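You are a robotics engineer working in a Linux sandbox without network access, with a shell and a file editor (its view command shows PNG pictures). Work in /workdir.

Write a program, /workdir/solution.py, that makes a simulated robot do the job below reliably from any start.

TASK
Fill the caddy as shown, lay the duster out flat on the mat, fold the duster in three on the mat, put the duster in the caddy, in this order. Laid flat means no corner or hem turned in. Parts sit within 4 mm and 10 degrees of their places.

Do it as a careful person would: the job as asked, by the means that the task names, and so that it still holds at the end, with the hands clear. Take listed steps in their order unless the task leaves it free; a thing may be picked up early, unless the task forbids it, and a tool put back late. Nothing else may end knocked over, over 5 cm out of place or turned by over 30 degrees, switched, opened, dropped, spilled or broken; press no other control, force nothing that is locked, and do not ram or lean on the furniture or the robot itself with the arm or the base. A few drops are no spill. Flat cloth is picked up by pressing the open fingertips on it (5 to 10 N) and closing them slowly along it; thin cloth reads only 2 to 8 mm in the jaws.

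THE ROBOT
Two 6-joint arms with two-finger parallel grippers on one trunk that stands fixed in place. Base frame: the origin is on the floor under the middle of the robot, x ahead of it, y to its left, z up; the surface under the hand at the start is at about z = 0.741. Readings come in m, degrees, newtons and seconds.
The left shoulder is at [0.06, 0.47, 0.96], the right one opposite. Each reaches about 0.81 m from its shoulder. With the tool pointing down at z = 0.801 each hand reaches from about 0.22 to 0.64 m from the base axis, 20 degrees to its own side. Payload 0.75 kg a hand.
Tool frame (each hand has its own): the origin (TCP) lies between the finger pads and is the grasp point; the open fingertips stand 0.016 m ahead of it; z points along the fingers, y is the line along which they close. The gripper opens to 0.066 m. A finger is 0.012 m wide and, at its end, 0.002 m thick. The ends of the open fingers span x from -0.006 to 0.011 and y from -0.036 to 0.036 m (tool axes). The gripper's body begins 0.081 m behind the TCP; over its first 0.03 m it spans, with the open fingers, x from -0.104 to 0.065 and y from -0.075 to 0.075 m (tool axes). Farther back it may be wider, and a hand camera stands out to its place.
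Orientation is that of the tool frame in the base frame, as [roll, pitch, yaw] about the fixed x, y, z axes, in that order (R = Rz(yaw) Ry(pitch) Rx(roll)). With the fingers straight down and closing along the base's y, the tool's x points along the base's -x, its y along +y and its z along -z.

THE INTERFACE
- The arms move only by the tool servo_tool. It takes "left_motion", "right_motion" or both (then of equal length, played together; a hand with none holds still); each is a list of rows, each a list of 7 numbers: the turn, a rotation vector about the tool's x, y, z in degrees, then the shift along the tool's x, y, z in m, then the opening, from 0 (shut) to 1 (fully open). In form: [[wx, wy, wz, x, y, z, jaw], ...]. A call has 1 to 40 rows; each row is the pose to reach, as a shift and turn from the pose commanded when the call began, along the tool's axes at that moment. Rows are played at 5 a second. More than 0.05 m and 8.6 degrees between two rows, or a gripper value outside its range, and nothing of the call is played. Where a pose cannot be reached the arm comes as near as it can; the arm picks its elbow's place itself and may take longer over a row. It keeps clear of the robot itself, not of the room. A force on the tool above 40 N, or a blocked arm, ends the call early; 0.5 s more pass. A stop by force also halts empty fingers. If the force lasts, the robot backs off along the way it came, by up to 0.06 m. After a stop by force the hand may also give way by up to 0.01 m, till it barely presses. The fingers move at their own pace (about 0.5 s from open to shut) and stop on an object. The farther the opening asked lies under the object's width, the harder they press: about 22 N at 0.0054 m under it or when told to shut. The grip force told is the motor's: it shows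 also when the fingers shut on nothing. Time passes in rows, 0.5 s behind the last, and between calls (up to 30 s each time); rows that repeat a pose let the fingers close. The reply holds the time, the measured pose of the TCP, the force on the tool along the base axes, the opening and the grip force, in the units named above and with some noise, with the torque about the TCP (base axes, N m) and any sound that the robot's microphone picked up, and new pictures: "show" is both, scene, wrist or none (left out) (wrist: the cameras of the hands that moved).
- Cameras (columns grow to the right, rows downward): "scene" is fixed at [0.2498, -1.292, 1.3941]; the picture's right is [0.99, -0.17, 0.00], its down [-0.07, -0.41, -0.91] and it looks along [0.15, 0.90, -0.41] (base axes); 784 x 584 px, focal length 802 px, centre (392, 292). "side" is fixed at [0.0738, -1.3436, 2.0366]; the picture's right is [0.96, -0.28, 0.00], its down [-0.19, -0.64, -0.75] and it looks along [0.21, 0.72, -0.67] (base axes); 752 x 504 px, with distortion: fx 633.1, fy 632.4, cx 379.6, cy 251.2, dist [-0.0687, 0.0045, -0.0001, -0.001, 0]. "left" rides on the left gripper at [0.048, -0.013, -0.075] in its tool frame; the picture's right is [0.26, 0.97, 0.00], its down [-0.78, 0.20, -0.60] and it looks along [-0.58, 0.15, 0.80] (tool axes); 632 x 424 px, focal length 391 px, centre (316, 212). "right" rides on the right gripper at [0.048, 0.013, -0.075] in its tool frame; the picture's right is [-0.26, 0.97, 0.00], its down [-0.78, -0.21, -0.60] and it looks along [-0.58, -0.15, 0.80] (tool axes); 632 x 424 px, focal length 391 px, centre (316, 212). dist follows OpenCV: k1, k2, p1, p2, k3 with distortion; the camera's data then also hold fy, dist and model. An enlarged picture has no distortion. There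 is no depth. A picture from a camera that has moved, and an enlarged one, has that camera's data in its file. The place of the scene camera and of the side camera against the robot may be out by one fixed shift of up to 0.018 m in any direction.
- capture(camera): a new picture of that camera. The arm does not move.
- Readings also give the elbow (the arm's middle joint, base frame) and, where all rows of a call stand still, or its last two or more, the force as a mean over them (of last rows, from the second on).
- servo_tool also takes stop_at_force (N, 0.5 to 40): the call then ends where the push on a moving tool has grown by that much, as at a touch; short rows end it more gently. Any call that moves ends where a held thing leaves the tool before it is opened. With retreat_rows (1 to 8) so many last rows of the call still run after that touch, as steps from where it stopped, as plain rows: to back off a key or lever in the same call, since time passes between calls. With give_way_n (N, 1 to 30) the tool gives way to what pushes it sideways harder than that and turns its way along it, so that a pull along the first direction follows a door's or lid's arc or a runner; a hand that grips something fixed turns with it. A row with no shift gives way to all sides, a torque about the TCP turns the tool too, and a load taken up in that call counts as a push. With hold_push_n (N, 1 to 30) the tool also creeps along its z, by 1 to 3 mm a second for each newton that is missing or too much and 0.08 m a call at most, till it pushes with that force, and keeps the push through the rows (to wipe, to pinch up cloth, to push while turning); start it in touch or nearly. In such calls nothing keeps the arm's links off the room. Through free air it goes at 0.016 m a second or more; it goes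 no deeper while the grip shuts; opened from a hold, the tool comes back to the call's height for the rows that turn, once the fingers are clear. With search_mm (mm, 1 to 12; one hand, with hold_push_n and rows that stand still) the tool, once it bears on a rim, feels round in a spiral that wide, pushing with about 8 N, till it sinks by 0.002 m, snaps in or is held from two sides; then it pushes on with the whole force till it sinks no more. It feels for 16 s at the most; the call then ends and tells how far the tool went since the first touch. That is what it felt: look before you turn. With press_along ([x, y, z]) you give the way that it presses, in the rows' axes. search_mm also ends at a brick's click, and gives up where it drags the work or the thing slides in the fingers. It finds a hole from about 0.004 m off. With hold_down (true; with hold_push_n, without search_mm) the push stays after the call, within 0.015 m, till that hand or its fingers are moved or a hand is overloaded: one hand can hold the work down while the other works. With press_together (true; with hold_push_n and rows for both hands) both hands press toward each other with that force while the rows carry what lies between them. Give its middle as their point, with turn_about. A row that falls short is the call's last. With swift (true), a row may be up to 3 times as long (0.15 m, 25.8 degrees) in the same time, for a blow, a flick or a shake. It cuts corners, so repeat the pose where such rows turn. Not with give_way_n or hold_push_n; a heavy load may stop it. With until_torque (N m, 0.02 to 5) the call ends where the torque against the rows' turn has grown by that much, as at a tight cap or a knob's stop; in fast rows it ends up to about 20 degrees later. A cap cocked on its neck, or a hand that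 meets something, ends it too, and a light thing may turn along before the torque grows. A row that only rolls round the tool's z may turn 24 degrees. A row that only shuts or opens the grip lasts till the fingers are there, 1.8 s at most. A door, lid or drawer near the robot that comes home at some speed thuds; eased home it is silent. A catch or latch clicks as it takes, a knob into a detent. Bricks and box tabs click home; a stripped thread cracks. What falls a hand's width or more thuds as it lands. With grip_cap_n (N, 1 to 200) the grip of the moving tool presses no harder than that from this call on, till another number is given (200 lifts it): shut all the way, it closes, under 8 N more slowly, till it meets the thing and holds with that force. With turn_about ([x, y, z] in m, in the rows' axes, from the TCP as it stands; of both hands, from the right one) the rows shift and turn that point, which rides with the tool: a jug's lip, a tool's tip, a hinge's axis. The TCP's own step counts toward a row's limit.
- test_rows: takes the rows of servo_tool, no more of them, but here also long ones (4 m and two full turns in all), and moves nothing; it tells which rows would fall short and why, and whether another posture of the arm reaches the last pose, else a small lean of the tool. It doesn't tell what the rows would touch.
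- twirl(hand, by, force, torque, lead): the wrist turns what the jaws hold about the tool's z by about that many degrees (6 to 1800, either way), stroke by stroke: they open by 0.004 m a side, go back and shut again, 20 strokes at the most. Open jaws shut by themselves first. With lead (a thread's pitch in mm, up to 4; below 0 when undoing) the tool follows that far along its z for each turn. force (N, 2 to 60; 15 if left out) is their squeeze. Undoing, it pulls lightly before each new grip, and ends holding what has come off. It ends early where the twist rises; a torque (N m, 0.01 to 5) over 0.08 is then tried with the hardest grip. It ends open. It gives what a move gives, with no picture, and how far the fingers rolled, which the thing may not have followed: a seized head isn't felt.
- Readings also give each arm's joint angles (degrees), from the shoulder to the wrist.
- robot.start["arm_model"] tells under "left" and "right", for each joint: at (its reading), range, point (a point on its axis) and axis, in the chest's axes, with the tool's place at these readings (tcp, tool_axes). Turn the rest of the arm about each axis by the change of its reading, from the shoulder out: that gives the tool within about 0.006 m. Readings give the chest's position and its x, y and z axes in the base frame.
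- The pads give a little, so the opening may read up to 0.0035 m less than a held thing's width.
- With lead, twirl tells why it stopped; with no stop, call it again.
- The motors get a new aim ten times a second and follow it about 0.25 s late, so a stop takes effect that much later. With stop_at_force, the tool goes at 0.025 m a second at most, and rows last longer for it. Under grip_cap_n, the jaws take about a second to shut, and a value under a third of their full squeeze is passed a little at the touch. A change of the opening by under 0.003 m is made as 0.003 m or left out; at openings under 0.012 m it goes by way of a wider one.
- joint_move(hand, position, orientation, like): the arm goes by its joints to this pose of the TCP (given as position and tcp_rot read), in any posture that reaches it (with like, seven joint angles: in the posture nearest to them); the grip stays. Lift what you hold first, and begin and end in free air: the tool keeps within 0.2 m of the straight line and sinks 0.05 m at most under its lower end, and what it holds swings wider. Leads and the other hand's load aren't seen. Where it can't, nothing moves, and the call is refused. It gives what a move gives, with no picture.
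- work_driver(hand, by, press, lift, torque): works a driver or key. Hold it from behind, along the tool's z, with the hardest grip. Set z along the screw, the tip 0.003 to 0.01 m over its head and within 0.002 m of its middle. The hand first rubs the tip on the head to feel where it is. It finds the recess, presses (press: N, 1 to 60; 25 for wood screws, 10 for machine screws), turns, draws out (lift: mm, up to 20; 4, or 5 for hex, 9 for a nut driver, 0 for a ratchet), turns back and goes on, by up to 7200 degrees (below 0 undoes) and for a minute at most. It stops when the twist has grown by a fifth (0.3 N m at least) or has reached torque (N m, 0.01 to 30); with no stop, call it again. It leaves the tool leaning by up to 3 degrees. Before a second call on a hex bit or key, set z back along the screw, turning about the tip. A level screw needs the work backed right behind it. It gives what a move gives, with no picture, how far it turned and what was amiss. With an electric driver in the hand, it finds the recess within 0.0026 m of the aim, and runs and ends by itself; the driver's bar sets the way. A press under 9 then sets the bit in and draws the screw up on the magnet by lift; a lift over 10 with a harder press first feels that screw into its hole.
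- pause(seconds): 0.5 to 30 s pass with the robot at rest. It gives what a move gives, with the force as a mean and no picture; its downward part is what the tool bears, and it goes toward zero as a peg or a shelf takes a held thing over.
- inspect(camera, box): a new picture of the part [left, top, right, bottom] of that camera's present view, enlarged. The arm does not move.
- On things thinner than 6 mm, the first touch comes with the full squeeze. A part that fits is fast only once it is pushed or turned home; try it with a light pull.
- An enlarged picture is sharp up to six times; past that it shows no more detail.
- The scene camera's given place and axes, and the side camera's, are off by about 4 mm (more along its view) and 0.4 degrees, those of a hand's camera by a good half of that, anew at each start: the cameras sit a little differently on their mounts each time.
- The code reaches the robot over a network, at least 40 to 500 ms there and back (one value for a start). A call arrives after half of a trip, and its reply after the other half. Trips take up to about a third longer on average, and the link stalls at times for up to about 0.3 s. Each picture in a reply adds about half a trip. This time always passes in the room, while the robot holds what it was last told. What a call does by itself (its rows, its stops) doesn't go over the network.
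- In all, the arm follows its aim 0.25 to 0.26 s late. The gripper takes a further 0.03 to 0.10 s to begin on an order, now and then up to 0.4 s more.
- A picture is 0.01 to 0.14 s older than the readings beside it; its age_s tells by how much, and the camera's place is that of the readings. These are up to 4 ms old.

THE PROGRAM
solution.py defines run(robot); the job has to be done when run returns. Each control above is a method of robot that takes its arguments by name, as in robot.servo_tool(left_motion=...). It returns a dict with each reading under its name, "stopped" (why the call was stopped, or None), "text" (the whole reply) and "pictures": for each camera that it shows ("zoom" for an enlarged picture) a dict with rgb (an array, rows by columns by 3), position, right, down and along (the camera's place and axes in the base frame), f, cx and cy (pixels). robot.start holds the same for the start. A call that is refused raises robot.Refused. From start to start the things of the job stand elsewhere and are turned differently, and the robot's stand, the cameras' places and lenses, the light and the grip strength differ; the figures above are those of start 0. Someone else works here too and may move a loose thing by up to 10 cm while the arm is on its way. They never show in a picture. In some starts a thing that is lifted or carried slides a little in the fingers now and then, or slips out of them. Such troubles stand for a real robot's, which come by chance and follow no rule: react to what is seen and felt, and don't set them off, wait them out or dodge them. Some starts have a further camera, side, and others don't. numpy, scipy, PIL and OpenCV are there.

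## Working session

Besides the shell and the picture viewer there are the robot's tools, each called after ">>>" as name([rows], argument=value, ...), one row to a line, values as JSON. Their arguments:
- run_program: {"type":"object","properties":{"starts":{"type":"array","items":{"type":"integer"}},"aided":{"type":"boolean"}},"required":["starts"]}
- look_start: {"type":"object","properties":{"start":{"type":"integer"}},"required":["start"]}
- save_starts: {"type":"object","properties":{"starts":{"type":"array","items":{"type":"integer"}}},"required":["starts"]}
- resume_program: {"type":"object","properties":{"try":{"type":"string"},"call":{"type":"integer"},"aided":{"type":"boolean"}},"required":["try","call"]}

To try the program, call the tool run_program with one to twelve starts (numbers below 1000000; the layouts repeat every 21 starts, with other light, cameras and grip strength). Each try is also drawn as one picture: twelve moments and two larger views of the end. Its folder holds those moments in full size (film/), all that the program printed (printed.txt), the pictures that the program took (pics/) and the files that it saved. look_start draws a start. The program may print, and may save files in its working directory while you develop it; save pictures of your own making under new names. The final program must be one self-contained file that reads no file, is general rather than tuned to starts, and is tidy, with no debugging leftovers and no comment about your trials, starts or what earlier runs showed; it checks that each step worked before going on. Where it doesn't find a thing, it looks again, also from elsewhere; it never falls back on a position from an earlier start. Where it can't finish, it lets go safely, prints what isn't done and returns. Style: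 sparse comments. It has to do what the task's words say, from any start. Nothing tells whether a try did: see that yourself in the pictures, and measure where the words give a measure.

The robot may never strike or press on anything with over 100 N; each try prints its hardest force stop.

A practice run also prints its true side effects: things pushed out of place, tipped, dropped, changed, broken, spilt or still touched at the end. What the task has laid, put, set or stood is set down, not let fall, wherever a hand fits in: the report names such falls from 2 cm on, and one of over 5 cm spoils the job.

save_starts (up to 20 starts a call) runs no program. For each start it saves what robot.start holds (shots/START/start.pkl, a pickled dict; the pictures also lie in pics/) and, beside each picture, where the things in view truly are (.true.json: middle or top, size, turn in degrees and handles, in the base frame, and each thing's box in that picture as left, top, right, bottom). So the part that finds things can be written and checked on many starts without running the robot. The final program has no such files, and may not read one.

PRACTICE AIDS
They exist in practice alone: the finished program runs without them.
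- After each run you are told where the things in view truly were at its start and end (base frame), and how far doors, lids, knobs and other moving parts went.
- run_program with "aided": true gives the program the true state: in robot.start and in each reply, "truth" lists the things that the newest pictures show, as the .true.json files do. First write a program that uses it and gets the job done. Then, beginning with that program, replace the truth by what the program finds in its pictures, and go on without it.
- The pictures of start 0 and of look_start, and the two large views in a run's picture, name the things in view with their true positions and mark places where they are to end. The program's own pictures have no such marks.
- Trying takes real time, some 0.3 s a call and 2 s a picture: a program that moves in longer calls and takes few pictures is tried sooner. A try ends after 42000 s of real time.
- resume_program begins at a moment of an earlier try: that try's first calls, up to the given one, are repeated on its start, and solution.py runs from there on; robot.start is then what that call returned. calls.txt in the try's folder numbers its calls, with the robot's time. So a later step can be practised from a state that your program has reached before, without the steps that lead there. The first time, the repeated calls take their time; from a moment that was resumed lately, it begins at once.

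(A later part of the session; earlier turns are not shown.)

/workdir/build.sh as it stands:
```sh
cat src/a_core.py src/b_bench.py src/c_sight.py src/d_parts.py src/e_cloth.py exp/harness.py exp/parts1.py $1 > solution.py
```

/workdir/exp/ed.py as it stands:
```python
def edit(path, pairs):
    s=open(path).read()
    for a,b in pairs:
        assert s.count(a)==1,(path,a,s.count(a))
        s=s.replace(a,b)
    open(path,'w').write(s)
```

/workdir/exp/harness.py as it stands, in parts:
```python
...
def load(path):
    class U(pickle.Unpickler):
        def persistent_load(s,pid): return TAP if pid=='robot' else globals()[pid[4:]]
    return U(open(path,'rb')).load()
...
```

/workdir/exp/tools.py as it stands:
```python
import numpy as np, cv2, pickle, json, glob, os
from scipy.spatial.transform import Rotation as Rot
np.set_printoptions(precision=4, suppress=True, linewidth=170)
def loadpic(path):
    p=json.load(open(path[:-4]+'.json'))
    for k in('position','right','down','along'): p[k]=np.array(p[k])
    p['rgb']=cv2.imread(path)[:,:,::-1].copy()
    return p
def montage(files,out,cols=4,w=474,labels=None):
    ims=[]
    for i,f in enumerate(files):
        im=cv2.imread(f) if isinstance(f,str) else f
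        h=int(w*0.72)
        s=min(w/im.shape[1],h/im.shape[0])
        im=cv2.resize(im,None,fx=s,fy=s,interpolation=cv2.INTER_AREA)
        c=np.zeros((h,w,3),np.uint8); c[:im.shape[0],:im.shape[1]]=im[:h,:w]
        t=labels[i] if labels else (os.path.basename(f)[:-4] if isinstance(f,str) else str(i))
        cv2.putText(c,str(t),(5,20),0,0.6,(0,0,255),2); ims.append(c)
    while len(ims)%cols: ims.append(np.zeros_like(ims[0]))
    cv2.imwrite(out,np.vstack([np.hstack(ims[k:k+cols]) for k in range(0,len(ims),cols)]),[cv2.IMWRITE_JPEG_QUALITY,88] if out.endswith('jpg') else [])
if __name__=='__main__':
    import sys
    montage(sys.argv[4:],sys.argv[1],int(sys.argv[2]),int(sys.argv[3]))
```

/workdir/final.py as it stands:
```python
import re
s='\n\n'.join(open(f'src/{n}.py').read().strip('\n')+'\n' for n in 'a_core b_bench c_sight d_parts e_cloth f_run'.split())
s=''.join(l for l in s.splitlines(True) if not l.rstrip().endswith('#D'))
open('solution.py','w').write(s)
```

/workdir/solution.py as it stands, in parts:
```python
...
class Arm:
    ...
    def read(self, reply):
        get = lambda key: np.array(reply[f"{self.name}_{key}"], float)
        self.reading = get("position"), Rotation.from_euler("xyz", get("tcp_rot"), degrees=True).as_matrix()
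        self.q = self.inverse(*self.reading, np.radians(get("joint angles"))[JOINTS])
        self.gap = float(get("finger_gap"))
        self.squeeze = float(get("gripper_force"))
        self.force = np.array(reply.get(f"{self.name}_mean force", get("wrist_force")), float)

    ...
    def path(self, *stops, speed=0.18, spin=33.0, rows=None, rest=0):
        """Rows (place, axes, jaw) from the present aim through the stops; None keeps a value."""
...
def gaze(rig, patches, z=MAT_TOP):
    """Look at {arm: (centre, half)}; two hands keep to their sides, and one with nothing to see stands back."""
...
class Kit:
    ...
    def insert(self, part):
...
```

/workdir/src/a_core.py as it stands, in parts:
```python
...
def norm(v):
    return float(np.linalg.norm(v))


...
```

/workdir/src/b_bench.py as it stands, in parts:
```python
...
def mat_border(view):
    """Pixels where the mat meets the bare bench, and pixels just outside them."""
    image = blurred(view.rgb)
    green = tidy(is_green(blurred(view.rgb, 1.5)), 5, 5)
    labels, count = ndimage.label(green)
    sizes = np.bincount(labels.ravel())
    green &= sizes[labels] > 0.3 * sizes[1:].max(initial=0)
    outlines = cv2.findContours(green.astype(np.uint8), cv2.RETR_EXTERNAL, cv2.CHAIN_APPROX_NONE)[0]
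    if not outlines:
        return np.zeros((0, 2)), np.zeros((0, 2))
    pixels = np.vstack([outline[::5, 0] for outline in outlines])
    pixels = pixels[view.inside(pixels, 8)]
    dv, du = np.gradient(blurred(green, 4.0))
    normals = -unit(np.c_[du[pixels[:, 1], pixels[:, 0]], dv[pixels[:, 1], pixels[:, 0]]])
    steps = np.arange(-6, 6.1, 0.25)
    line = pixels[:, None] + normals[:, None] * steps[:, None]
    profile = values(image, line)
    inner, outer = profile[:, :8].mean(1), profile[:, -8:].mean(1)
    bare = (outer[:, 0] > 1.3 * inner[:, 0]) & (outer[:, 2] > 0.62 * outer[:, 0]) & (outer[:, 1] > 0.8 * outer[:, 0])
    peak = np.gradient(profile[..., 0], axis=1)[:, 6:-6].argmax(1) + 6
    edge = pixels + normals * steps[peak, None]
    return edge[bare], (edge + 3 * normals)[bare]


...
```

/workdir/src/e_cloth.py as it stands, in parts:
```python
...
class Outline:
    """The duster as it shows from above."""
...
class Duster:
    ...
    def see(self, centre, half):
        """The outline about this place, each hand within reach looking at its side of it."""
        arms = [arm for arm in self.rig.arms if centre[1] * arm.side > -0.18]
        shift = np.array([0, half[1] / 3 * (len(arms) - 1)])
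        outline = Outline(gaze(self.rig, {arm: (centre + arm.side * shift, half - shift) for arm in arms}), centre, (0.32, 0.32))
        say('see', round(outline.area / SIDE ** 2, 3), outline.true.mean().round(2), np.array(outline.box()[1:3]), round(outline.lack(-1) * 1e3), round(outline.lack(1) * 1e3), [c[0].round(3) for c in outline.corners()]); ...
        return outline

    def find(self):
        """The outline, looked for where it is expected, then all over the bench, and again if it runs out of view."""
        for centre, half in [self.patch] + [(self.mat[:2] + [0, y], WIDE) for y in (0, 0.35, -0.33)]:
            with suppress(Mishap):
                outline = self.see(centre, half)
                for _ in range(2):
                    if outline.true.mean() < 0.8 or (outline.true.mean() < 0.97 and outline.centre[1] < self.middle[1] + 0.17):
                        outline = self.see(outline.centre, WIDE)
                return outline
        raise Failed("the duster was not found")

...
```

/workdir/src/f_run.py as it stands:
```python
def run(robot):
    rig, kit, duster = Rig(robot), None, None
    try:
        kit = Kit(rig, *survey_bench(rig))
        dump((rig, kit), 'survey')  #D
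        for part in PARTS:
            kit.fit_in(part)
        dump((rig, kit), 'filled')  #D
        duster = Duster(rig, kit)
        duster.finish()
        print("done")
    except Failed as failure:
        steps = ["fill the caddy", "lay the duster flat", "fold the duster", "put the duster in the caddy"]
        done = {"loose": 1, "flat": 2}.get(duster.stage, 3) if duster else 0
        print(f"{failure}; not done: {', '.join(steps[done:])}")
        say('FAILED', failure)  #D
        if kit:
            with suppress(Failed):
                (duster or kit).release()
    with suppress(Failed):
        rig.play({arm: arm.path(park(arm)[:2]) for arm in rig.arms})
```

```bash
cd /workdir && python - <<'E'
import sys; sys.path.insert(0,'exp')
from ed import edit
s=open('src/e_cloth.py').read()
import re
old=s[s.index("        outline = Outline(gaze(self.rig, {arm: (centre + arm.side * shift"):s.index("    def find(self):")]
lines=old.splitlines(True)
new=("        sights = gaze(self.rig, {arm: (centre + arm.side * shift, half - shift) for arm in arms})\n"
     "        outline = Outline(sights, centre, (0.32, 0.32))  #D\n"+lines[1]+
     "        return Outline(sights, centre, (0.32, 0.32))\n\n")
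open('src/e_cloth.py','w').write(s.replace(old,new))
edit('src/f_run.py',[("    except Failed as failure:","    except Exception as failure:"),
 ("            with suppress(Failed):\n                (duster","            with suppress(Exception):\n                (duster")])
E
python final.py && python - <<'E'
import ast,re,collections
src=open('/workdir/solution.py').read(); t=ast.parse(src)
words=collections.Counter(re.findall(r'[A-Za-z_]\w*',src))
for n in ast.walk(t):
    if isinstance(n,(ast.FunctionDef,ast.ClassDef)) and words[n.name]<2: print('unused def',n.name)
loads={n.attr for n in ast.walk(t) if isinstance(n,ast.Attribute) and isinstance(n.ctx,ast.Load)}
print('attrs never read',{n.attr for n in ast.walk(t) if isinstance(n,ast.Attribute) and isinstance(n.ctx,ast.Store)}-loads)
nl={n.id for n in ast.walk(t) if isinstance(n,ast.Name) and isinstance(n.ctx,ast.Load)}
print('names never read',{n.id for n in ast.walk(t) if isinstance(n,ast.Name) and isinstance(n.ctx,ast.Store)}-nl)
import builtins
defined={n.id for n in ast.walk(t) if isinstance(n,ast.Name) and isinstance(n.ctx,ast.Store)}|{n.name for n in ast.walk(t) if isinstance(n,(ast.FunctionDef,ast.ClassDef,ast.ExceptHandler))}|{a.arg for a in ast.walk(t) if isinstance(a,ast.arg)}|{(a.asname or a.name) for a in ast.walk(t) if isinstance(a,ast.alias)}|set(dir(builtins))
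print('undefined',nl-defined)
for f in ast.walk(t):
    if isinstance(f,ast.FunctionDef):
        st={n.id for n in ast.walk(f) if isinstance(n,ast.Name) and isinstance(n.ctx,ast.Store)}|{a.arg for a in f.args.args}
        ld={n.id for n in ast.walk(f) if isinstance(n,ast.Name) and isinstance(n.ctx,ast.Load)}
        if st-ld-{'_','self'}: print(f.name,'unused locals',st-ld-{'_','self'})
        # locals read but only set in removed debug lines
        glob={n.id for b in t.body if isinstance(b,ast.Assign) for n in ast.walk(b) if isinstance(n,ast.Name)}|{b.name for b in t.body if isinstance(b,(ast.FunctionDef,ast.ClassDef))}|{(a.asname or a.name) for a in ast.walk(t) if isinstance(a,ast.alias)}|set(dir(builtins))
        st2=st|{a.arg for a in ast.walk(f) if isinstance(a,ast.arg)}|{n.name for n in ast.walk(f) if isinstance(n,(ast.FunctionDef,ast.ExceptHandler))}
        if ld-st2-glob and f.col_offset<=4: print(f.name,'free',ld-st2-glob)
E
grep -n "truth\|say(\|show(\|dump(\|fault(\|open(" solution.py
```

```text
attrs never read set()
names never read {'_', 'OUTLINES'}
undefined set()
mat_border unused locals {'count'}
score free {'points', 'across', 'sights'}
```

```bash
cd /workdir && python - <<'E'
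import sys; sys.path.insert(0,'exp')
from ed import edit
edit('src/b_bench.py',[("    labels, count = ndimage.label(green)\n","    labels = ndimage.label(green)[0]\n")])
E
python final.py && python -c "import solution" && cp solution.py final_032.py
```

```text
(no output)
```

>>> run_program(starts=[210,211,212,213,214,215,216,217,218,219,220,221])

```text
start 210: the program ran to its end; ended at 454 s after 332 calls; force stops 0; side effects: none; picture: runs/032_start210/film.png
truly, at the start (base frame, m): caddy middle [0.471, -0.412, 0.755], turned -93.0 degrees; beeswax tin middle [0.324, 0.375, 0.757], turned -14.0 degrees; cork rubbing block middle [0.424, 0.381, 0.758], turned 55.0 degrees; pale filler stick middle [0.43, 0.326, 0.765], turned -123.0 degrees; dark filler stick middle [0.293, 0.109, 0.765], turned 13.0 degrees; small oil bottle middle [0.322, 0.284, 0.781], turned -58.0 degrees; duster middle [0.59, 0.303, 0.742], its own corners [[0.45, 0.453, 0.74], [0.44, 0.173, 0.744], [0.722, 0.158, 0.741], [0.733, 0.436, 0.743]], 100% lying open; mat top [0.49, -0.035, 0.743], turned -90.0 degrees; caddy top [0.469, -0.444, 0.746], turned -93.0 degrees
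truly, at the end (base frame, m): caddy middle [0.466, -0.419, 0.755], turned -92.0 degrees; beeswax tin middle [0.349, -0.347, 0.771], turned -114.0 degrees; cork rubbing block middle [0.417, -0.348, 0.772], turned -93.0 degrees; pale filler stick middle [0.472, -0.351, 0.779], turned 169.0 degrees; dark filler stick middle [0.523, -0.353, 0.779], turned -49.0 degrees; small oil bottle middle [0.587, -0.355, 0.795], turned -142.0 degrees; duster middle [0.478, -0.448, 0.752], its own corners [[0.613, -0.43, 0.76], [0.351, -0.409, 0.756], [0.405, -0.512, 0.747], [0.617, -0.415, 0.747]], 40% lying open; mat top [0.49, -0.035, 0.743], turned -90.0 degrees; caddy top [0.465, -0.451, 0.746], turned -92.0 degrees; forked post middle [0.38, -0.611, 0.75], turned 0.0 degrees; model slat middle [0.548, -0.55, 0.745], turned 0.0 degrees; model leg middle [0.36, -0.717, 0.768], turned -93.0 degrees; crest rail middle [0.548, -0.606, 0.747], turned 0.0 degrees
done

start 211: the program ran to its end; ended at 492 s after 365 calls; force stops 0; side effects: none; picture: runs/032_start211/film.png
truly, at the start (base frame, m): caddy middle [0.428, -0.366, 0.755], turned -91.0 degrees; beeswax tin middle [0.372, 0.317, 0.757], turned -152.0 degrees; cork rubbing block middle [0.358, 0.399, 0.758], turned 89.0 degrees; pale filler stick middle [0.318, 0.439, 0.765], turned 110.0 degrees; dark filler stick middle [0.273, 0.319, 0.765], turned -7.0 degrees; small oil bottle middle [0.281, 0.382, 0.781], turned -141.0 degrees; duster middle [0.534, 0.378, 0.752], its own corners [[0.413, 0.481, 0.741], [0.462, 0.26, 0.746], [0.633, 0.311, 0.742], [0.626, 0.48, 0.742]], 51% lying open; mat top [0.44, 0.015, 0.743], turned -90.0 degrees; caddy top [0.428, -0.398, 0.746], turned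 -91.0 degrees
truly, at the end (base frame, m): caddy middle [0.426, -0.376, 0.755], turned -90.0 degrees; beeswax tin middle [0.307, -0.307, 0.771], turned 106.0 degrees; cork rubbing block middle [0.375, -0.307, 0.772], turned -91.0 degrees; pale filler stick middle [0.431, -0.308, 0.779], turned -7.0 degrees; dark filler stick middle [0.481, -0.308, 0.779], turned -95.0 degrees; small oil bottle middle [0.545, -0.309, 0.795], turned 117.0 degrees; duster middle [0.418, -0.404, 0.755], its own corners [[0.533, -0.345, 0.749], [0.286, -0.374, 0.773], [0.282, -0.443, 0.751], [0.548, -0.451, 0.75]], 34% lying open; mat top [0.44, 0.015, 0.743], turned -90.0 degrees; caddy top [0.426, -0.408, 0.746], turned -90.0 degrees; forked post middle [0.33, -0.561, 0.75], turned 0.0 degrees; model slat middle [0.498, -0.5, 0.745], turned 0.0 degrees; crest rail middle [0.498, -0.556, 0.747], turned 0.0 degrees; model leg middle [0.31, -0.667, 0.768], turned -93.0 degrees; cherry plank middle [0.498, -0.61, 0.752], turned 0.0 degrees; dark plank middle [0.498, -0.653, 0.752], turned 0.0 degrees; model leg middle [0.318, -0.733, 0.768], turned -88.0 degrees
the beeswax tin is not in the hand
done

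start 212: the program ran to its end; ended at 575 s after 341 calls; force stops 0; side effects: none; picture: runs/032_start212/film.png
truly, at the start (base frame, m): caddy middle [0.431, -0.354, 0.755], turned -91.0 degrees; beeswax tin middle [0.295, 0.369, 0.757], turned -100.0 degrees; cork rubbing block middle [0.305, 0.453, 0.758], turned -177.0 degrees; pale filler stick middle [0.378, 0.318, 0.765], turned 72.0 degrees; dark filler stick middle [0.311, 0.298, 0.765], turned 113.0 degrees; small oil bottle middle [0.364, 0.408, 0.781], turned 61.0 degrees; duster middle [0.534, 0.378, 0.752], its own corners [[0.413, 0.481, 0.741], [0.462, 0.26, 0.746], [0.633, 0.311, 0.742], [0.626, 0.48, 0.742]], 51% lying open; mat top [0.44, 0.015, 0.743], turned -90.0 degrees; caddy top [0.431, -0.386, 0.746], turned -91.0 degrees; leaflet middle [0.769, 0.22, 0.873], turned -90.0 degrees
truly, at the end (base frame, m): caddy middle [0.42, -0.364, 0.755], turned -91.0 degrees; beeswax tin middle [0.301, -0.292, 0.771], turned 161.0 degrees; cork rubbing block middle [0.37, -0.295, 0.772], turned 88.0 degrees; pale filler stick middle [0.426, -0.295, 0.779], turned -26.0 degrees; dark filler stick middle [0.476, -0.296, 0.779], turned 26.0 degrees; small oil bottle middle [0.54, -0.297, 0.795], turned -47.0 degrees; duster middle [0.422, -0.39, 0.75], its own corners [[0.558, -0.353, 0.767], [0.298, -0.345, 0.77], [0.297, -0.423, 0.755], [0.556, -0.431, 0.749]], 34% lying open; mat top [0.44, 0.015, 0.743], turned -90.0 degrees; caddy top [0.419, -0.396, 0.746], turned -91.0 degrees; forked post middle [0.33, -0.561, 0.75], turned 0.0 degrees; model slat middle [0.498, -0.5, 0.745], turned 0.0 degrees; crest rail middle [0.498, -0.556, 0.747], turned 0.0 degrees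; model leg middle [0.31, -0.667, 0.768], turned -93.0 degrees; cherry plank middle [0.498, -0.61, 0.752], turned 0.0 degrees; dark plank middle [0.498, -0.653, 0.752], turned 0.0 degrees; model leg middle [0.318, -0.733, 0.768], turned -88.0 degrees
done

start 213: the program ran to its end; ended at 528 s after 332 calls; force stops 0; side effects: none; picture: runs/032_start213/film.png
truly, at the start (base frame, m): caddy middle [0.425, -0.35, 0.755], turned -87.0 degrees; beeswax tin middle [0.327, 0.356, 0.757], turned -75.0 degrees; cork rubbing block middle [0.395, 0.435, 0.758], turned 137.0 degrees; pale filler stick middle [0.427, 0.336, 0.765], turned 91.0 degrees; dark filler stick middle [0.429, 0.278, 0.765], turned -4.0 degrees; small oil bottle middle [0.274, 0.291, 0.781], turned 145.0 degrees; duster middle [0.534, 0.378, 0.752], its own corners [[0.413, 0.481, 0.741], [0.462, 0.26, 0.746], [0.633, 0.311, 0.742], [0.626, 0.48, 0.742]], 51% lying open; mat top [0.44, 0.015, 0.743], turned -90.0 degrees; caddy top [0.427, -0.382, 0.746], turned -87.0 degrees; leaflet middle [0.769, 0.22, 0.873], turned -90.0 degrees
truly, at the end (base frame, m): caddy middle [0.42, -0.359, 0.755], turned -86.0 degrees; beeswax tin middle [0.296, -0.299, 0.771], turned -167.0 degrees; cork rubbing block middle [0.363, -0.295, 0.772], turned 93.0 degrees; pale filler stick middle [0.419, -0.29, 0.779], turned -3.0 degrees; dark filler stick middle [0.469, -0.287, 0.779], turned -94.0 degrees; small oil bottle middle [0.533, -0.282, 0.795], turned 68.0 degrees; duster middle [0.429, -0.38, 0.75], its own corners [[0.561, -0.318, 0.754], [0.291, -0.358, 0.77], [0.297, -0.427, 0.747], [0.566, -0.41, 0.747]], 34% lying open; mat top [0.44, 0.015, 0.743], turned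 -90.0 degrees; caddy top [0.422, -0.391, 0.746], turned -86.0 degrees; forked post middle [0.33, -0.561, 0.75], turned 0.0 degrees; model slat middle [0.498, -0.5, 0.745], turned 0.0 degrees; crest rail middle [0.498, -0.556, 0.747], turned 0.0 degrees; model leg middle [0.31, -0.667, 0.768], turned -93.0 degrees; cherry plank middle [0.498, -0.61, 0.752], turned 0.0 degrees; dark plank middle [0.498, -0.653, 0.752], turned 0.0 degrees; model leg middle [0.318, -0.733, 0.768], turned -88.0 degrees
done

start 214: the program ran to its end; ended at 517 s after 311 calls; force stops 0; side effects: none; picture: runs/032_start214/film.png
truly, at the start (base frame, m): caddy middle [0.515, -0.253, 0.755], turned -85.0 degrees; beeswax tin middle [0.364, 0.57, 0.757], turned -173.0 degrees; cork rubbing block middle [0.443, 0.508, 0.759], turned -127.0 degrees; pale filler stick middle [0.425, 0.432, 0.765], turned 39.0 degrees; dark filler stick middle [0.289, 0.3, 0.765], turned -56.0 degrees; small oil bottle middle [0.354, 0.451, 0.781], turned 31.0 degrees; duster middle [0.578, 0.453, 0.741], its own corners [[0.429, 0.59, 0.741], [0.438, 0.312, 0.744], [0.721, 0.321, 0.741], [0.71, 0.6, 0.741]], 100% lying open; mat top [0.49, 0.115, 0.743], turned -90.0 degrees; caddy top [0.518, -0.285, 0.746], turned -85.0 degrees; leaflet middle [0.819, 0.32, 0.873], turned -90.0 degrees
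truly, at the end (base frame, m): caddy middle [0.508, -0.268, 0.755], turned -83.0 degrees; beeswax tin middle [0.381, -0.215, 0.771], turned 58.0 degrees; cork rubbing block middle [0.448, -0.207, 0.772], turned 97.0 degrees; pale filler stick middle [0.504, -0.2, 0.779], turned -68.0 degrees; dark filler stick middle [0.553, -0.193, 0.779], turned -129.0 degrees; small oil bottle middle [0.617, -0.185, 0.795], turned -74.0 degrees; duster middle [0.514, -0.288, 0.751], its own corners [[0.654, -0.245, 0.769], [0.393, -0.272, 0.759], [0.391, -0.346, 0.747], [0.623, -0.261, 0.747]], 37% lying open; mat top [0.49, 0.115, 0.743], turned -90.0 degrees; caddy top [0.512, -0.3, 0.746], turned -83.0 degrees; forked post middle [0.38, -0.461, 0.75], turned 0.0 degrees; model leg middle [0.36, -0.567, 0.768], turned -93.0 degrees; model slat middle [0.548, -0.4, 0.745], turned 0.0 degrees; model leg middle [0.368, -0.633, 0.768], turned -88.0 degrees; crest rail middle [0.548, -0.456, 0.747], turned 0.0 degrees; cherry plank middle [0.548, -0.51, 0.752], turned 0.0 degrees; dark plank middle [0.548, -0.553, 0.752], turned 0.0 degrees
done

start 215: the program ran to its end; ended at 526 s after 326 calls; force stops 1, the hardest at 40 N; side effects: none; picture: runs/032_start215/film.png
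truly, at the start (base frame, m): caddy middle [0.456, -0.352, 0.755], turned -90.0 degrees; beeswax tin middle [0.279, 0.394, 0.757], turned -92.0 degrees; cork rubbing block middle [0.391, 0.412, 0.758], turned -155.0 degrees; pale filler stick middle [0.341, 0.356, 0.765], turned -103.0 degrees; dark filler stick middle [0.368, 0.461, 0.765], turned 94.0 degrees; small oil bottle middle [0.395, 0.309, 0.781], turned 165.0 degrees; duster middle [0.539, 0.307, 0.743], its own corners [[0.41, 0.464, 0.741], [0.379, 0.205, 0.744], [0.656, 0.152, 0.741], [0.681, 0.429, 0.762]], 98% lying open; mat top [0.44, 0.015, 0.743], turned -90.0 degrees; caddy top [0.456, -0.384, 0.746], turned -90.0 degrees
truly, at the end (base frame, m): caddy middle [0.447, -0.363, 0.755], turned -87.0 degrees; beeswax tin middle [0.325, -0.3, 0.771], turned 170.0 degrees; cork rubbing block middle [0.392, -0.297, 0.772], turned 93.0 degrees; pale filler stick middle [0.448, -0.294, 0.779], turned 156.0 degrees; dark filler stick middle [0.498, -0.292, 0.779], turned 25.0 degrees; small oil bottle middle [0.562, -0.289, 0.795], turned 74.0 degrees; duster middle [0.449, -0.39, 0.751], its own corners [[0.577, -0.326, 0.761], [0.315, -0.36, 0.751], [0.332, -0.451, 0.747], [0.574, -0.396, 0.747]], 35% lying open; mat top [0.44, 0.015, 0.743], turned -90.0 degrees; caddy top [0.449, -0.395, 0.746], turned -87.0 degrees; forked post middle [0.33, -0.561, 0.75], turned 0.0 degrees; model slat middle [0.498, -0.5, 0.745], turned 0.0 degrees; crest rail middle [0.498, -0.556, 0.747], turned 0.0 degrees; model leg middle [0.31, -0.667, 0.768], turned -93.0 degrees; cherry plank middle [0.498, -0.61, 0.752], turned 0.0 degrees; dark plank middle [0.498, -0.653, 0.752], turned 0.0 degrees; model leg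 middle [0.318, -0.733, 0.768], turned -88.0 degrees
done

start 216: the program ran to its end; ended at 447 s after 334 calls; force stops 0; side effects: none; picture: runs/032_start216/film.png
truly, at the start (base frame, m): caddy middle [0.456, -0.354, 0.755], turned -86.0 degrees; beeswax tin middle [0.359, 0.306, 0.757], turned 98.0 degrees; cork rubbing block middle [0.376, 0.382, 0.758], turned -84.0 degrees; pale filler stick middle [0.285, 0.343, 0.765], turned -25.0 degrees; dark filler stick middle [0.299, 0.466, 0.765], turned -80.0 degrees; small oil bottle middle [0.31, 0.399, 0.781], turned 162.0 degrees; duster middle [0.534, 0.378, 0.752], its own corners [[0.413, 0.481, 0.741], [0.462, 0.26, 0.746], [0.633, 0.311, 0.742], [0.626, 0.48, 0.742]], 51% lying open; mat top [0.44, 0.015, 0.743], turned -90.0 degrees; caddy top [0.459, -0.386, 0.746], turned -86.0 degrees; leaflet middle [0.769, 0.22, 0.873], turned -90.0 degrees
truly, at the end (base frame, m): caddy middle [0.455, -0.36, 0.755], turned -84.0 degrees; beeswax tin middle [0.329, -0.304, 0.771], turned 12.0 degrees; cork rubbing block middle [0.396, -0.297, 0.772], turned 95.0 degrees; pale filler stick middle [0.452, -0.292, 0.779], turned -110.0 degrees; dark filler stick middle [0.502, -0.287, 0.779], turned 165.0 degrees; small oil bottle middle [0.566, -0.281, 0.795], turned 61.0 degrees; duster middle [0.457, -0.392, 0.752], its own corners [[0.579, -0.317, 0.747], [0.318, -0.38, 0.765], [0.326, -0.441, 0.752], [0.597, -0.413, 0.747]], 34% lying open; mat top [0.44, 0.015, 0.743], turned -90.0 degrees; caddy top [0.458, -0.392, 0.746], turned -84.0 degrees; forked post middle [0.33, -0.561, 0.75], turned 0.0 degrees; model slat middle [0.498, -0.5, 0.745], turned 0.0 degrees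; model leg middle [0.31, -0.667, 0.768], turned -93.0 degrees; crest rail middle [0.498, -0.556, 0.747], turned 0.0 degrees; cherry plank middle [0.498, -0.61, 0.752], turned 0.0 degrees; model leg middle [0.318, -0.733, 0.768], turned -88.0 degrees; dark plank middle [0.498, -0.653, 0.752], turned 0.0 degrees
done

start 217: the program ran to its end; ended at 579 s after 341 calls; force stops 0; side effects: none; picture: runs/032_start217/film.png
truly, at the start (base frame, m): caddy middle [0.496, -0.408, 0.755], turned -93.0 degrees; beeswax tin middle [0.381, 0.387, 0.757], turned -91.0 degrees; cork rubbing block middle [0.36, 0.285, 0.758], turned 118.0 degrees; pale filler stick middle [0.292, 0.396, 0.765], turned -83.0 degrees; dark filler stick middle [0.29, 0.168, 0.765], turned 0.0 degrees; small oil bottle middle [0.432, 0.257, 0.781], turned 108.0 degrees; duster middle [0.586, 0.304, 0.741], its own corners [[0.438, 0.448, 0.741], [0.442, 0.167, 0.744], [0.724, 0.168, 0.749], [0.72, 0.446, 0.741]], 100% lying open; mat top [0.49, -0.035, 0.743], turned -90.0 degrees; caddy top [0.495, -0.44, 0.746], turned -93.0 degrees
truly, at the end (base frame, m): caddy middle [0.488, -0.416, 0.755], turned -92.0 degrees; beeswax tin middle [0.37, -0.345, 0.771], turned 163.0 degrees; cork rubbing block middle [0.439, -0.347, 0.772], turned 89.0 degrees; pale filler stick middle [0.495, -0.348, 0.779], turned 170.0 degrees; dark filler stick middle [0.545, -0.35, 0.779], turned -65.0 degrees; small oil bottle middle [0.609, -0.353, 0.795], turned 18.0 degrees; duster middle [0.493, -0.452, 0.75], its own corners [[0.637, -0.425, 0.756], [0.375, -0.404, 0.76], [0.37, -0.469, 0.758], [0.629, -0.482, 0.747]], 37% lying open; mat top [0.49, -0.035, 0.743],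 turned -90.0 degrees; caddy top [0.487, -0.448, 0.746], turned -92.0 degrees; forked post middle [0.38, -0.611, 0.75], turned 0.0 degrees; model slat middle [0.548, -0.55, 0.745], turned 0.0 degrees; model leg middle [0.36, -0.717, 0.768], turned -93.0 degrees; crest rail middle [0.548, -0.606, 0.747], turned 0.0 degrees
done

start 218: the program ran to its end; ended at 541 s after 324 calls; force stops 0; side effects: none; picture: runs/032_start218/film.png
truly, at the start (base frame, m): caddy middle [0.505, -0.398, 0.755], turned -86.0 degrees; beeswax tin middle [0.38, 0.347, 0.757], turned 128.0 degrees; cork rubbing block middle [0.432, 0.261, 0.758], turned -134.0 degrees; pale filler stick middle [0.302, 0.279, 0.765], turned -65.0 degrees; dark filler stick middle [0.289, 0.338, 0.765], turned -124.0 degrees; small oil bottle middle [0.353, 0.263, 0.781], turned 6.0 degrees; duster middle [0.589, 0.292, 0.742], its own corners [[0.454, 0.447, 0.741], [0.434, 0.176, 0.744], [0.714, 0.142, 0.741], [0.734, 0.421, 0.746]], 100% lying open; mat top [0.49, -0.035, 0.743], turned -90.0 degrees; caddy top [0.508, -0.43, 0.746], turned -86.0 degrees
truly, at the end (base frame, m): caddy middle [0.501, -0.407, 0.755], turned -84.0 degrees; beeswax tin middle [0.375, -0.351, 0.771], turned 36.0 degrees; cork rubbing block middle [0.443, -0.344, 0.772], turned 96.0 degrees; pale filler stick middle [0.498, -0.339, 0.779], turned -141.0 degrees; dark filler stick middle [0.548, -0.335, 0.779], turned 154.0 degrees; small oil bottle middle [0.612, -0.327, 0.795], turned -70.0 degrees; duster middle [0.504, -0.427, 0.754], its own corners [[0.638, -0.374, 0.756], [0.377, -0.41, 0.749], [0.42, -0.429, 0.747], [0.615, -0.391, 0.749]], 34% lying open; mat top [0.49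, -0.035, 0.743], turned -90.0 degrees; caddy top [0.504, -0.439, 0.746], turned -84.0 degrees; forked post middle [0.38, -0.611, 0.75], turned 0.0 degrees; model slat middle [0.548, -0.55, 0.745], turned 0.0 degrees; model leg middle [0.36, -0.717, 0.768], turned -93.0 degrees; crest rail middle [0.548, -0.606, 0.747], turned 0.0 degrees
done

start 219: the program ran to its end; ended at 523 s after 332 calls; force stops 0; side effects: none; picture: runs/032_start219/film.png
truly, at the start (base frame, m): caddy middle [0.469, -0.357, 0.755], turned -96.0 degrees; beeswax tin middle [0.363, 0.351, 0.757], turned -88.0 degrees; cork rubbing block middle [0.299, 0.421, 0.758], turned -39.0 degrees; pale filler stick middle [0.404, 0.404, 0.765], turned -164.0 degrees; dark filler stick middle [0.421, 0.344, 0.765], turned 126.0 degrees; small oil bottle middle [0.269, 0.334, 0.781], turned -171.0 degrees; duster middle [0.534, 0.378, 0.752], its own corners [[0.413, 0.481, 0.741], [0.462, 0.26, 0.746], [0.633, 0.311, 0.742], [0.626, 0.48, 0.742]], 51% lying open; mat top [0.44, 0.015, 0.743], turned -90.0 degrees; caddy top [0.465, -0.389, 0.746], turned -96.0 degrees; leaflet middle [0.769, 0.22, 0.873], turned -90.0 degrees
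truly, at the end (base frame, m): caddy middle [0.462, -0.368, 0.755], turned -95.0 degrees; beeswax tin middle [0.348, -0.291, 0.771], turned 167.0 degrees; cork rubbing block middle [0.416, -0.297, 0.772], turned -96.0 degrees; pale filler stick middle [0.472, -0.301, 0.779], turned 78.0 degrees; dark filler stick middle [0.522, -0.305, 0.779], turned 22.0 degrees; small oil bottle middle [0.585, -0.31, 0.795], turned 97.0 degrees; duster middle [0.451, -0.397, 0.752], its own corners [[0.591, -0.377, 0.749], [0.338, -0.381, 0.797], [0.312, -0.423, 0.748], [0.575, -0.453, 0.747]], 33% lying open; mat top [0.44, 0.015, 0.743], turned -90.0 degrees; caddy top [0.459, -0.4, 0.746], turned -95.0 degrees; forked post middle [0.33, -0.561, 0.75], turned 0.0 degrees; model slat middle [0.498, -0.5, 0.745], turned 0.0 degrees; crest rail middle [0.498, -0.556, 0.747], turned 0.0 degrees; model leg middle [0.31, -0.667, 0.768], turned -93.0 degrees; cherry plank middle [0.498, -0.61, 0.752], turned 0.0 degrees; dark plank middle [0.498, -0.653, 0.752], turned 0.0 degrees; model leg middle [0.318, -0.733, 0.768], turned -88.0 degrees
done

start 220: the program ran to its end; ended at 444 s after 343 calls; force stops 0; side effects: none; picture: runs/032_start220/film.png
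truly, at the start (base frame, m): caddy middle [0.491, -0.415, 0.755], turned -93.0 degrees; beeswax tin middle [0.357, 0.339, 0.757], turned -39.0 degrees; cork rubbing block middle [0.437, 0.409, 0.758], turned -91.0 degrees; pale filler stick middle [0.471, 0.301, 0.765], turned 141.0 degrees; dark filler stick middle [0.31, 0.409, 0.765], turned 54.0 degrees; small oil bottle middle [0.364, 0.251, 0.781], turned -138.0 degrees; duster middle [0.584, 0.328, 0.752], its own corners [[0.463, 0.431, 0.741], [0.512, 0.211, 0.746], [0.683, 0.261, 0.742], [0.676, 0.43, 0.742]], 51% lying open; mat top [0.49, -0.035, 0.743], turned -90.0 degrees; caddy top [0.489, -0.447, 0.746], turned -93.0 degrees
truly, at the end (base frame, m): caddy middle [0.489, -0.423, 0.755], turned -92.0 degrees; beeswax tin middle [0.372, -0.349, 0.771], turned -133.0 degrees; cork rubbing block middle [0.44, -0.353, 0.772], turned 87.0 degrees; pale filler stick middle [0.496, -0.354, 0.779], turned 43.0 degrees; dark filler stick middle [0.546, -0.357, 0.779], turned -51.0 degrees; small oil bottle middle [0.61, -0.359, 0.795], turned 140.0 degrees; duster middle [0.482, -0.451, 0.752], its own corners [[0.619, -0.414, 0.776], [0.355, -0.421, 0.776], [0.359, -0.492, 0.747], [0.603, -0.452, 0.747]], 35% lying open; mat top [0.49, -0.035, 0.743], turned -90.0 degrees; caddy top [0.488, -0.455, 0.746], turned -92.0 degrees; forked post middle [0.38, -0.611, 0.75], turned 0.0 degrees; model slat middle [0.548, -0.55, 0.745], turned 0.0 degrees; model leg middle [0.36, -0.717, 0.768], turned -93.0 degrees; crest rail middle [0.548, -0.606, 0.747], turned 0.0 degrees
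done

start 221: the program ran to its end; ended at 409 s after 319 calls; force stops 0; side effects: none; picture: runs/032_start221/film.png
truly, at the start (base frame, m): caddy middle [0.502, -0.407, 0.755], turned -84.0 degrees; beeswax tin middle [0.369, 0.271, 0.757], turned -166.0 degrees; cork rubbing block middle [0.418, 0.341, 0.758], turned -118.0 degrees; pale filler stick middle [0.445, 0.255, 0.765], turned 133.0 degrees; dark filler stick middle [0.359, 0.367, 0.765], turned 133.0 degrees; small oil bottle middle [0.299, 0.284, 0.781], turned 86.0 degrees; duster middle [0.592, 0.266, 0.742], its own corners [[0.438, 0.403, 0.741], [0.455, 0.122, 0.744], [0.729, 0.138, 0.758], [0.719, 0.414, 0.742]], 100% lying open; mat top [0.49, -0.035, 0.743], turned -90.0 degrees; caddy top [0.505, -0.439, 0.746], turned -84.0 degrees
truly, at the end (base frame, m): caddy middle [0.499, -0.418, 0.755], turned -83.0 degrees; beeswax tin middle [0.372, -0.365, 0.771], turned 115.0 degrees; cork rubbing block middle [0.439, -0.357, 0.772], turned 97.0 degrees; pale filler stick middle [0.495, -0.35, 0.779], turned 50.0 degrees; dark filler stick middle [0.544, -0.344, 0.779], turned 40.0 degrees; small oil bottle middle [0.608, -0.335, 0.795], turned 15.0 degrees; duster middle [0.492, -0.441, 0.753], its own corners [[0.622, -0.369, 0.772], [0.368, -0.433, 0.773], [0.392, -0.5, 0.758], [0.602, -0.421, 0.747]], 35% lying open; mat top [0.49, -0.035, 0.743], turned -90.0 degrees; caddy top [0.503, -0.45, 0.746], turned -83.0 degrees; forked post middle [0.38, -0.611, 0.75], turned 0.0 degrees; model slat middle [0.548, -0.55, 0.745], turned 0.0 degrees; model leg middle [0.36, -0.717, 0.768], turned -93.0 degrees; crest rail middle [0.548, -0.606, 0.747], turned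 0.0 degrees
done
```

```bash
cd /workdir && ls runs/032_start210 && cat > exp/stages.py <<'E'
"""stages.py RUN first last : flat (both hands), folded and end picture of each try"""
import sys,glob,cv2,json; sys.path.insert(0,'/workdir/exp')
from tools import montage
ims=[];lab=[]
for d in sorted(glob.glob(f'/workdir/runs/{sys.argv[1]}_start*'))[int(sys.argv[2]):int(sys.argv[3])]:
    fs=sorted(f for f in glob.glob(d+'/pics/*.png') if 'left' in f or 'right' in f)
    z=[json.load(open(f[:-3]+'json')) for f in fs]
    z=[(j.get('position') or j.get('pos'))[2] for j in z]
    pairs=[i for i in range(len(fs)-1) if 'left.png' in fs[i] and 'right.png' in fs[i+1] and z[i]>0.98 and z[i+1]>0.98]
    for f,n in ((fs[pairs[-2]],'flat'),(fs[pairs[-2]+1],'flat'),(fs[pairs[-1]+1],'folded'),(fs[-1],'end')):
        ims.append(cv2.imread(f)[:, 60:572]); lab.append(d.split('start')[1]+' '+n)
montage(ims,'/tmp/m%s.png'%sys.argv[2],4,400,lab)
E
python exp/stages.py 032 0 4; python exp/stages.py 032 4 8; python exp/stages.py 032 8 12
python - <<'E'
import numpy as np
E_={210:([0.466,-0.419],-92,[[0.349,-0.347],[0.417,-0.348],[0.472,-0.351],[0.523,-0.353],[0.587,-0.355]]),
211:([0.426,-0.376],-90,[[0.307,-0.307],[0.375,-0.307],[0.431,-0.308],[0.481,-0.308],[0.545,-0.309]]),
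212:([0.42,-0.364],-91,[[0.301,-0.292],[0.37,-0.295],[0.426,-0.295],[0.476,-0.296],[0.54,-0.297]]),
213:([0.42,-0.359],-86,[[0.296,-0.299],[0.363,-0.295],[0.419,-0.29],[0.469,-0.287],[0.533,-0.282]]),
214:([0.508,-0.268],-83,[[0.381,-0.215],[0.448,-0.207],[0.504,-0.2],[0.553,-0.193],[0.617,-0.185]]),
215:([0.447,-0.363],-87,[[0.325,-0.3],[0.392,-0.297],[0.448,-0.294],[0.498,-0.292],[0.562,-0.289]]),
216:([0.455,-0.36],-84,[[0.329,-0.304],[0.396,-0.297],[0.452,-0.292],[0.502,-0.287],[0.566,-0.281]]),
217:([0.488,-0.416],-92,[[0.37,-0.345],[0.439,-0.347],[0.495,-0.348],[0.545,-0.35],[0.609,-0.353]]),
218:([0.501,-0.407],-84,[[0.375,-0.351],[0.443,-0.344],[0.498,-0.339],[0.548,-0.335],[0.612,-0.327]]),
219:([0.462,-0.368],-95,[[0.348,-0.291],[0.416,-0.297],[0.472,-0.301],[0.522,-0.305],[0.585,-0.31]]),
220:([0.489,-0.423],-92,[[0.372,-0.349],[0.44,-0.353],[0.496,-0.354],[0.546,-0.357],[0.61,-0.359]]),
221:([0.499,-0.418],-83,[[0.372,-0.365],[0.439,-0.357],[0.495,-0.35],[0.544,-0.344],[0.608,-0.335]])}
S=np.array([[-.12,.068],[-.052,.068],[.004,.068],[.054,.068],[.118,.068]])
for k,(c,a,p) in E_.items():
    t=np.radians(a+90); R=np.array([[np.cos(t),-np.sin(t)],[np.sin(t),np.cos(t)]])
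    print(k,(np.linalg.norm((np.array(p)-c)@R-S,axis=1)*1e3).round(1))
E
```

```text
calls.txt
film
film.png
pics
printed.txt
solution.py
210 [0.6 1.4 0.4 0.7 0.7]
211 [1.4 1.4 1.  1.  1.4]
212 [1.9 0.8 1.4 1.3 1.4]
213 [0.7 0.4 0.9 0.4 0.9]
214 [0.4 0.2 0.3 1.  1.1]
215 [2.  0.9 1.  0.7 0.7]
216 [1.  0.8 0.1 0.5 1.2]
217 [1.2 1.  0.7 0.7 1.1]
218 [1.  1.2 0.1 1.3 0.8]
219 [1.3 1.3 0.4 0.3 0.7]
220 [1.9 0.6 1.3 0.7 0.7]
221 [0.4 0.2 0.3 0.3 1.1]
```

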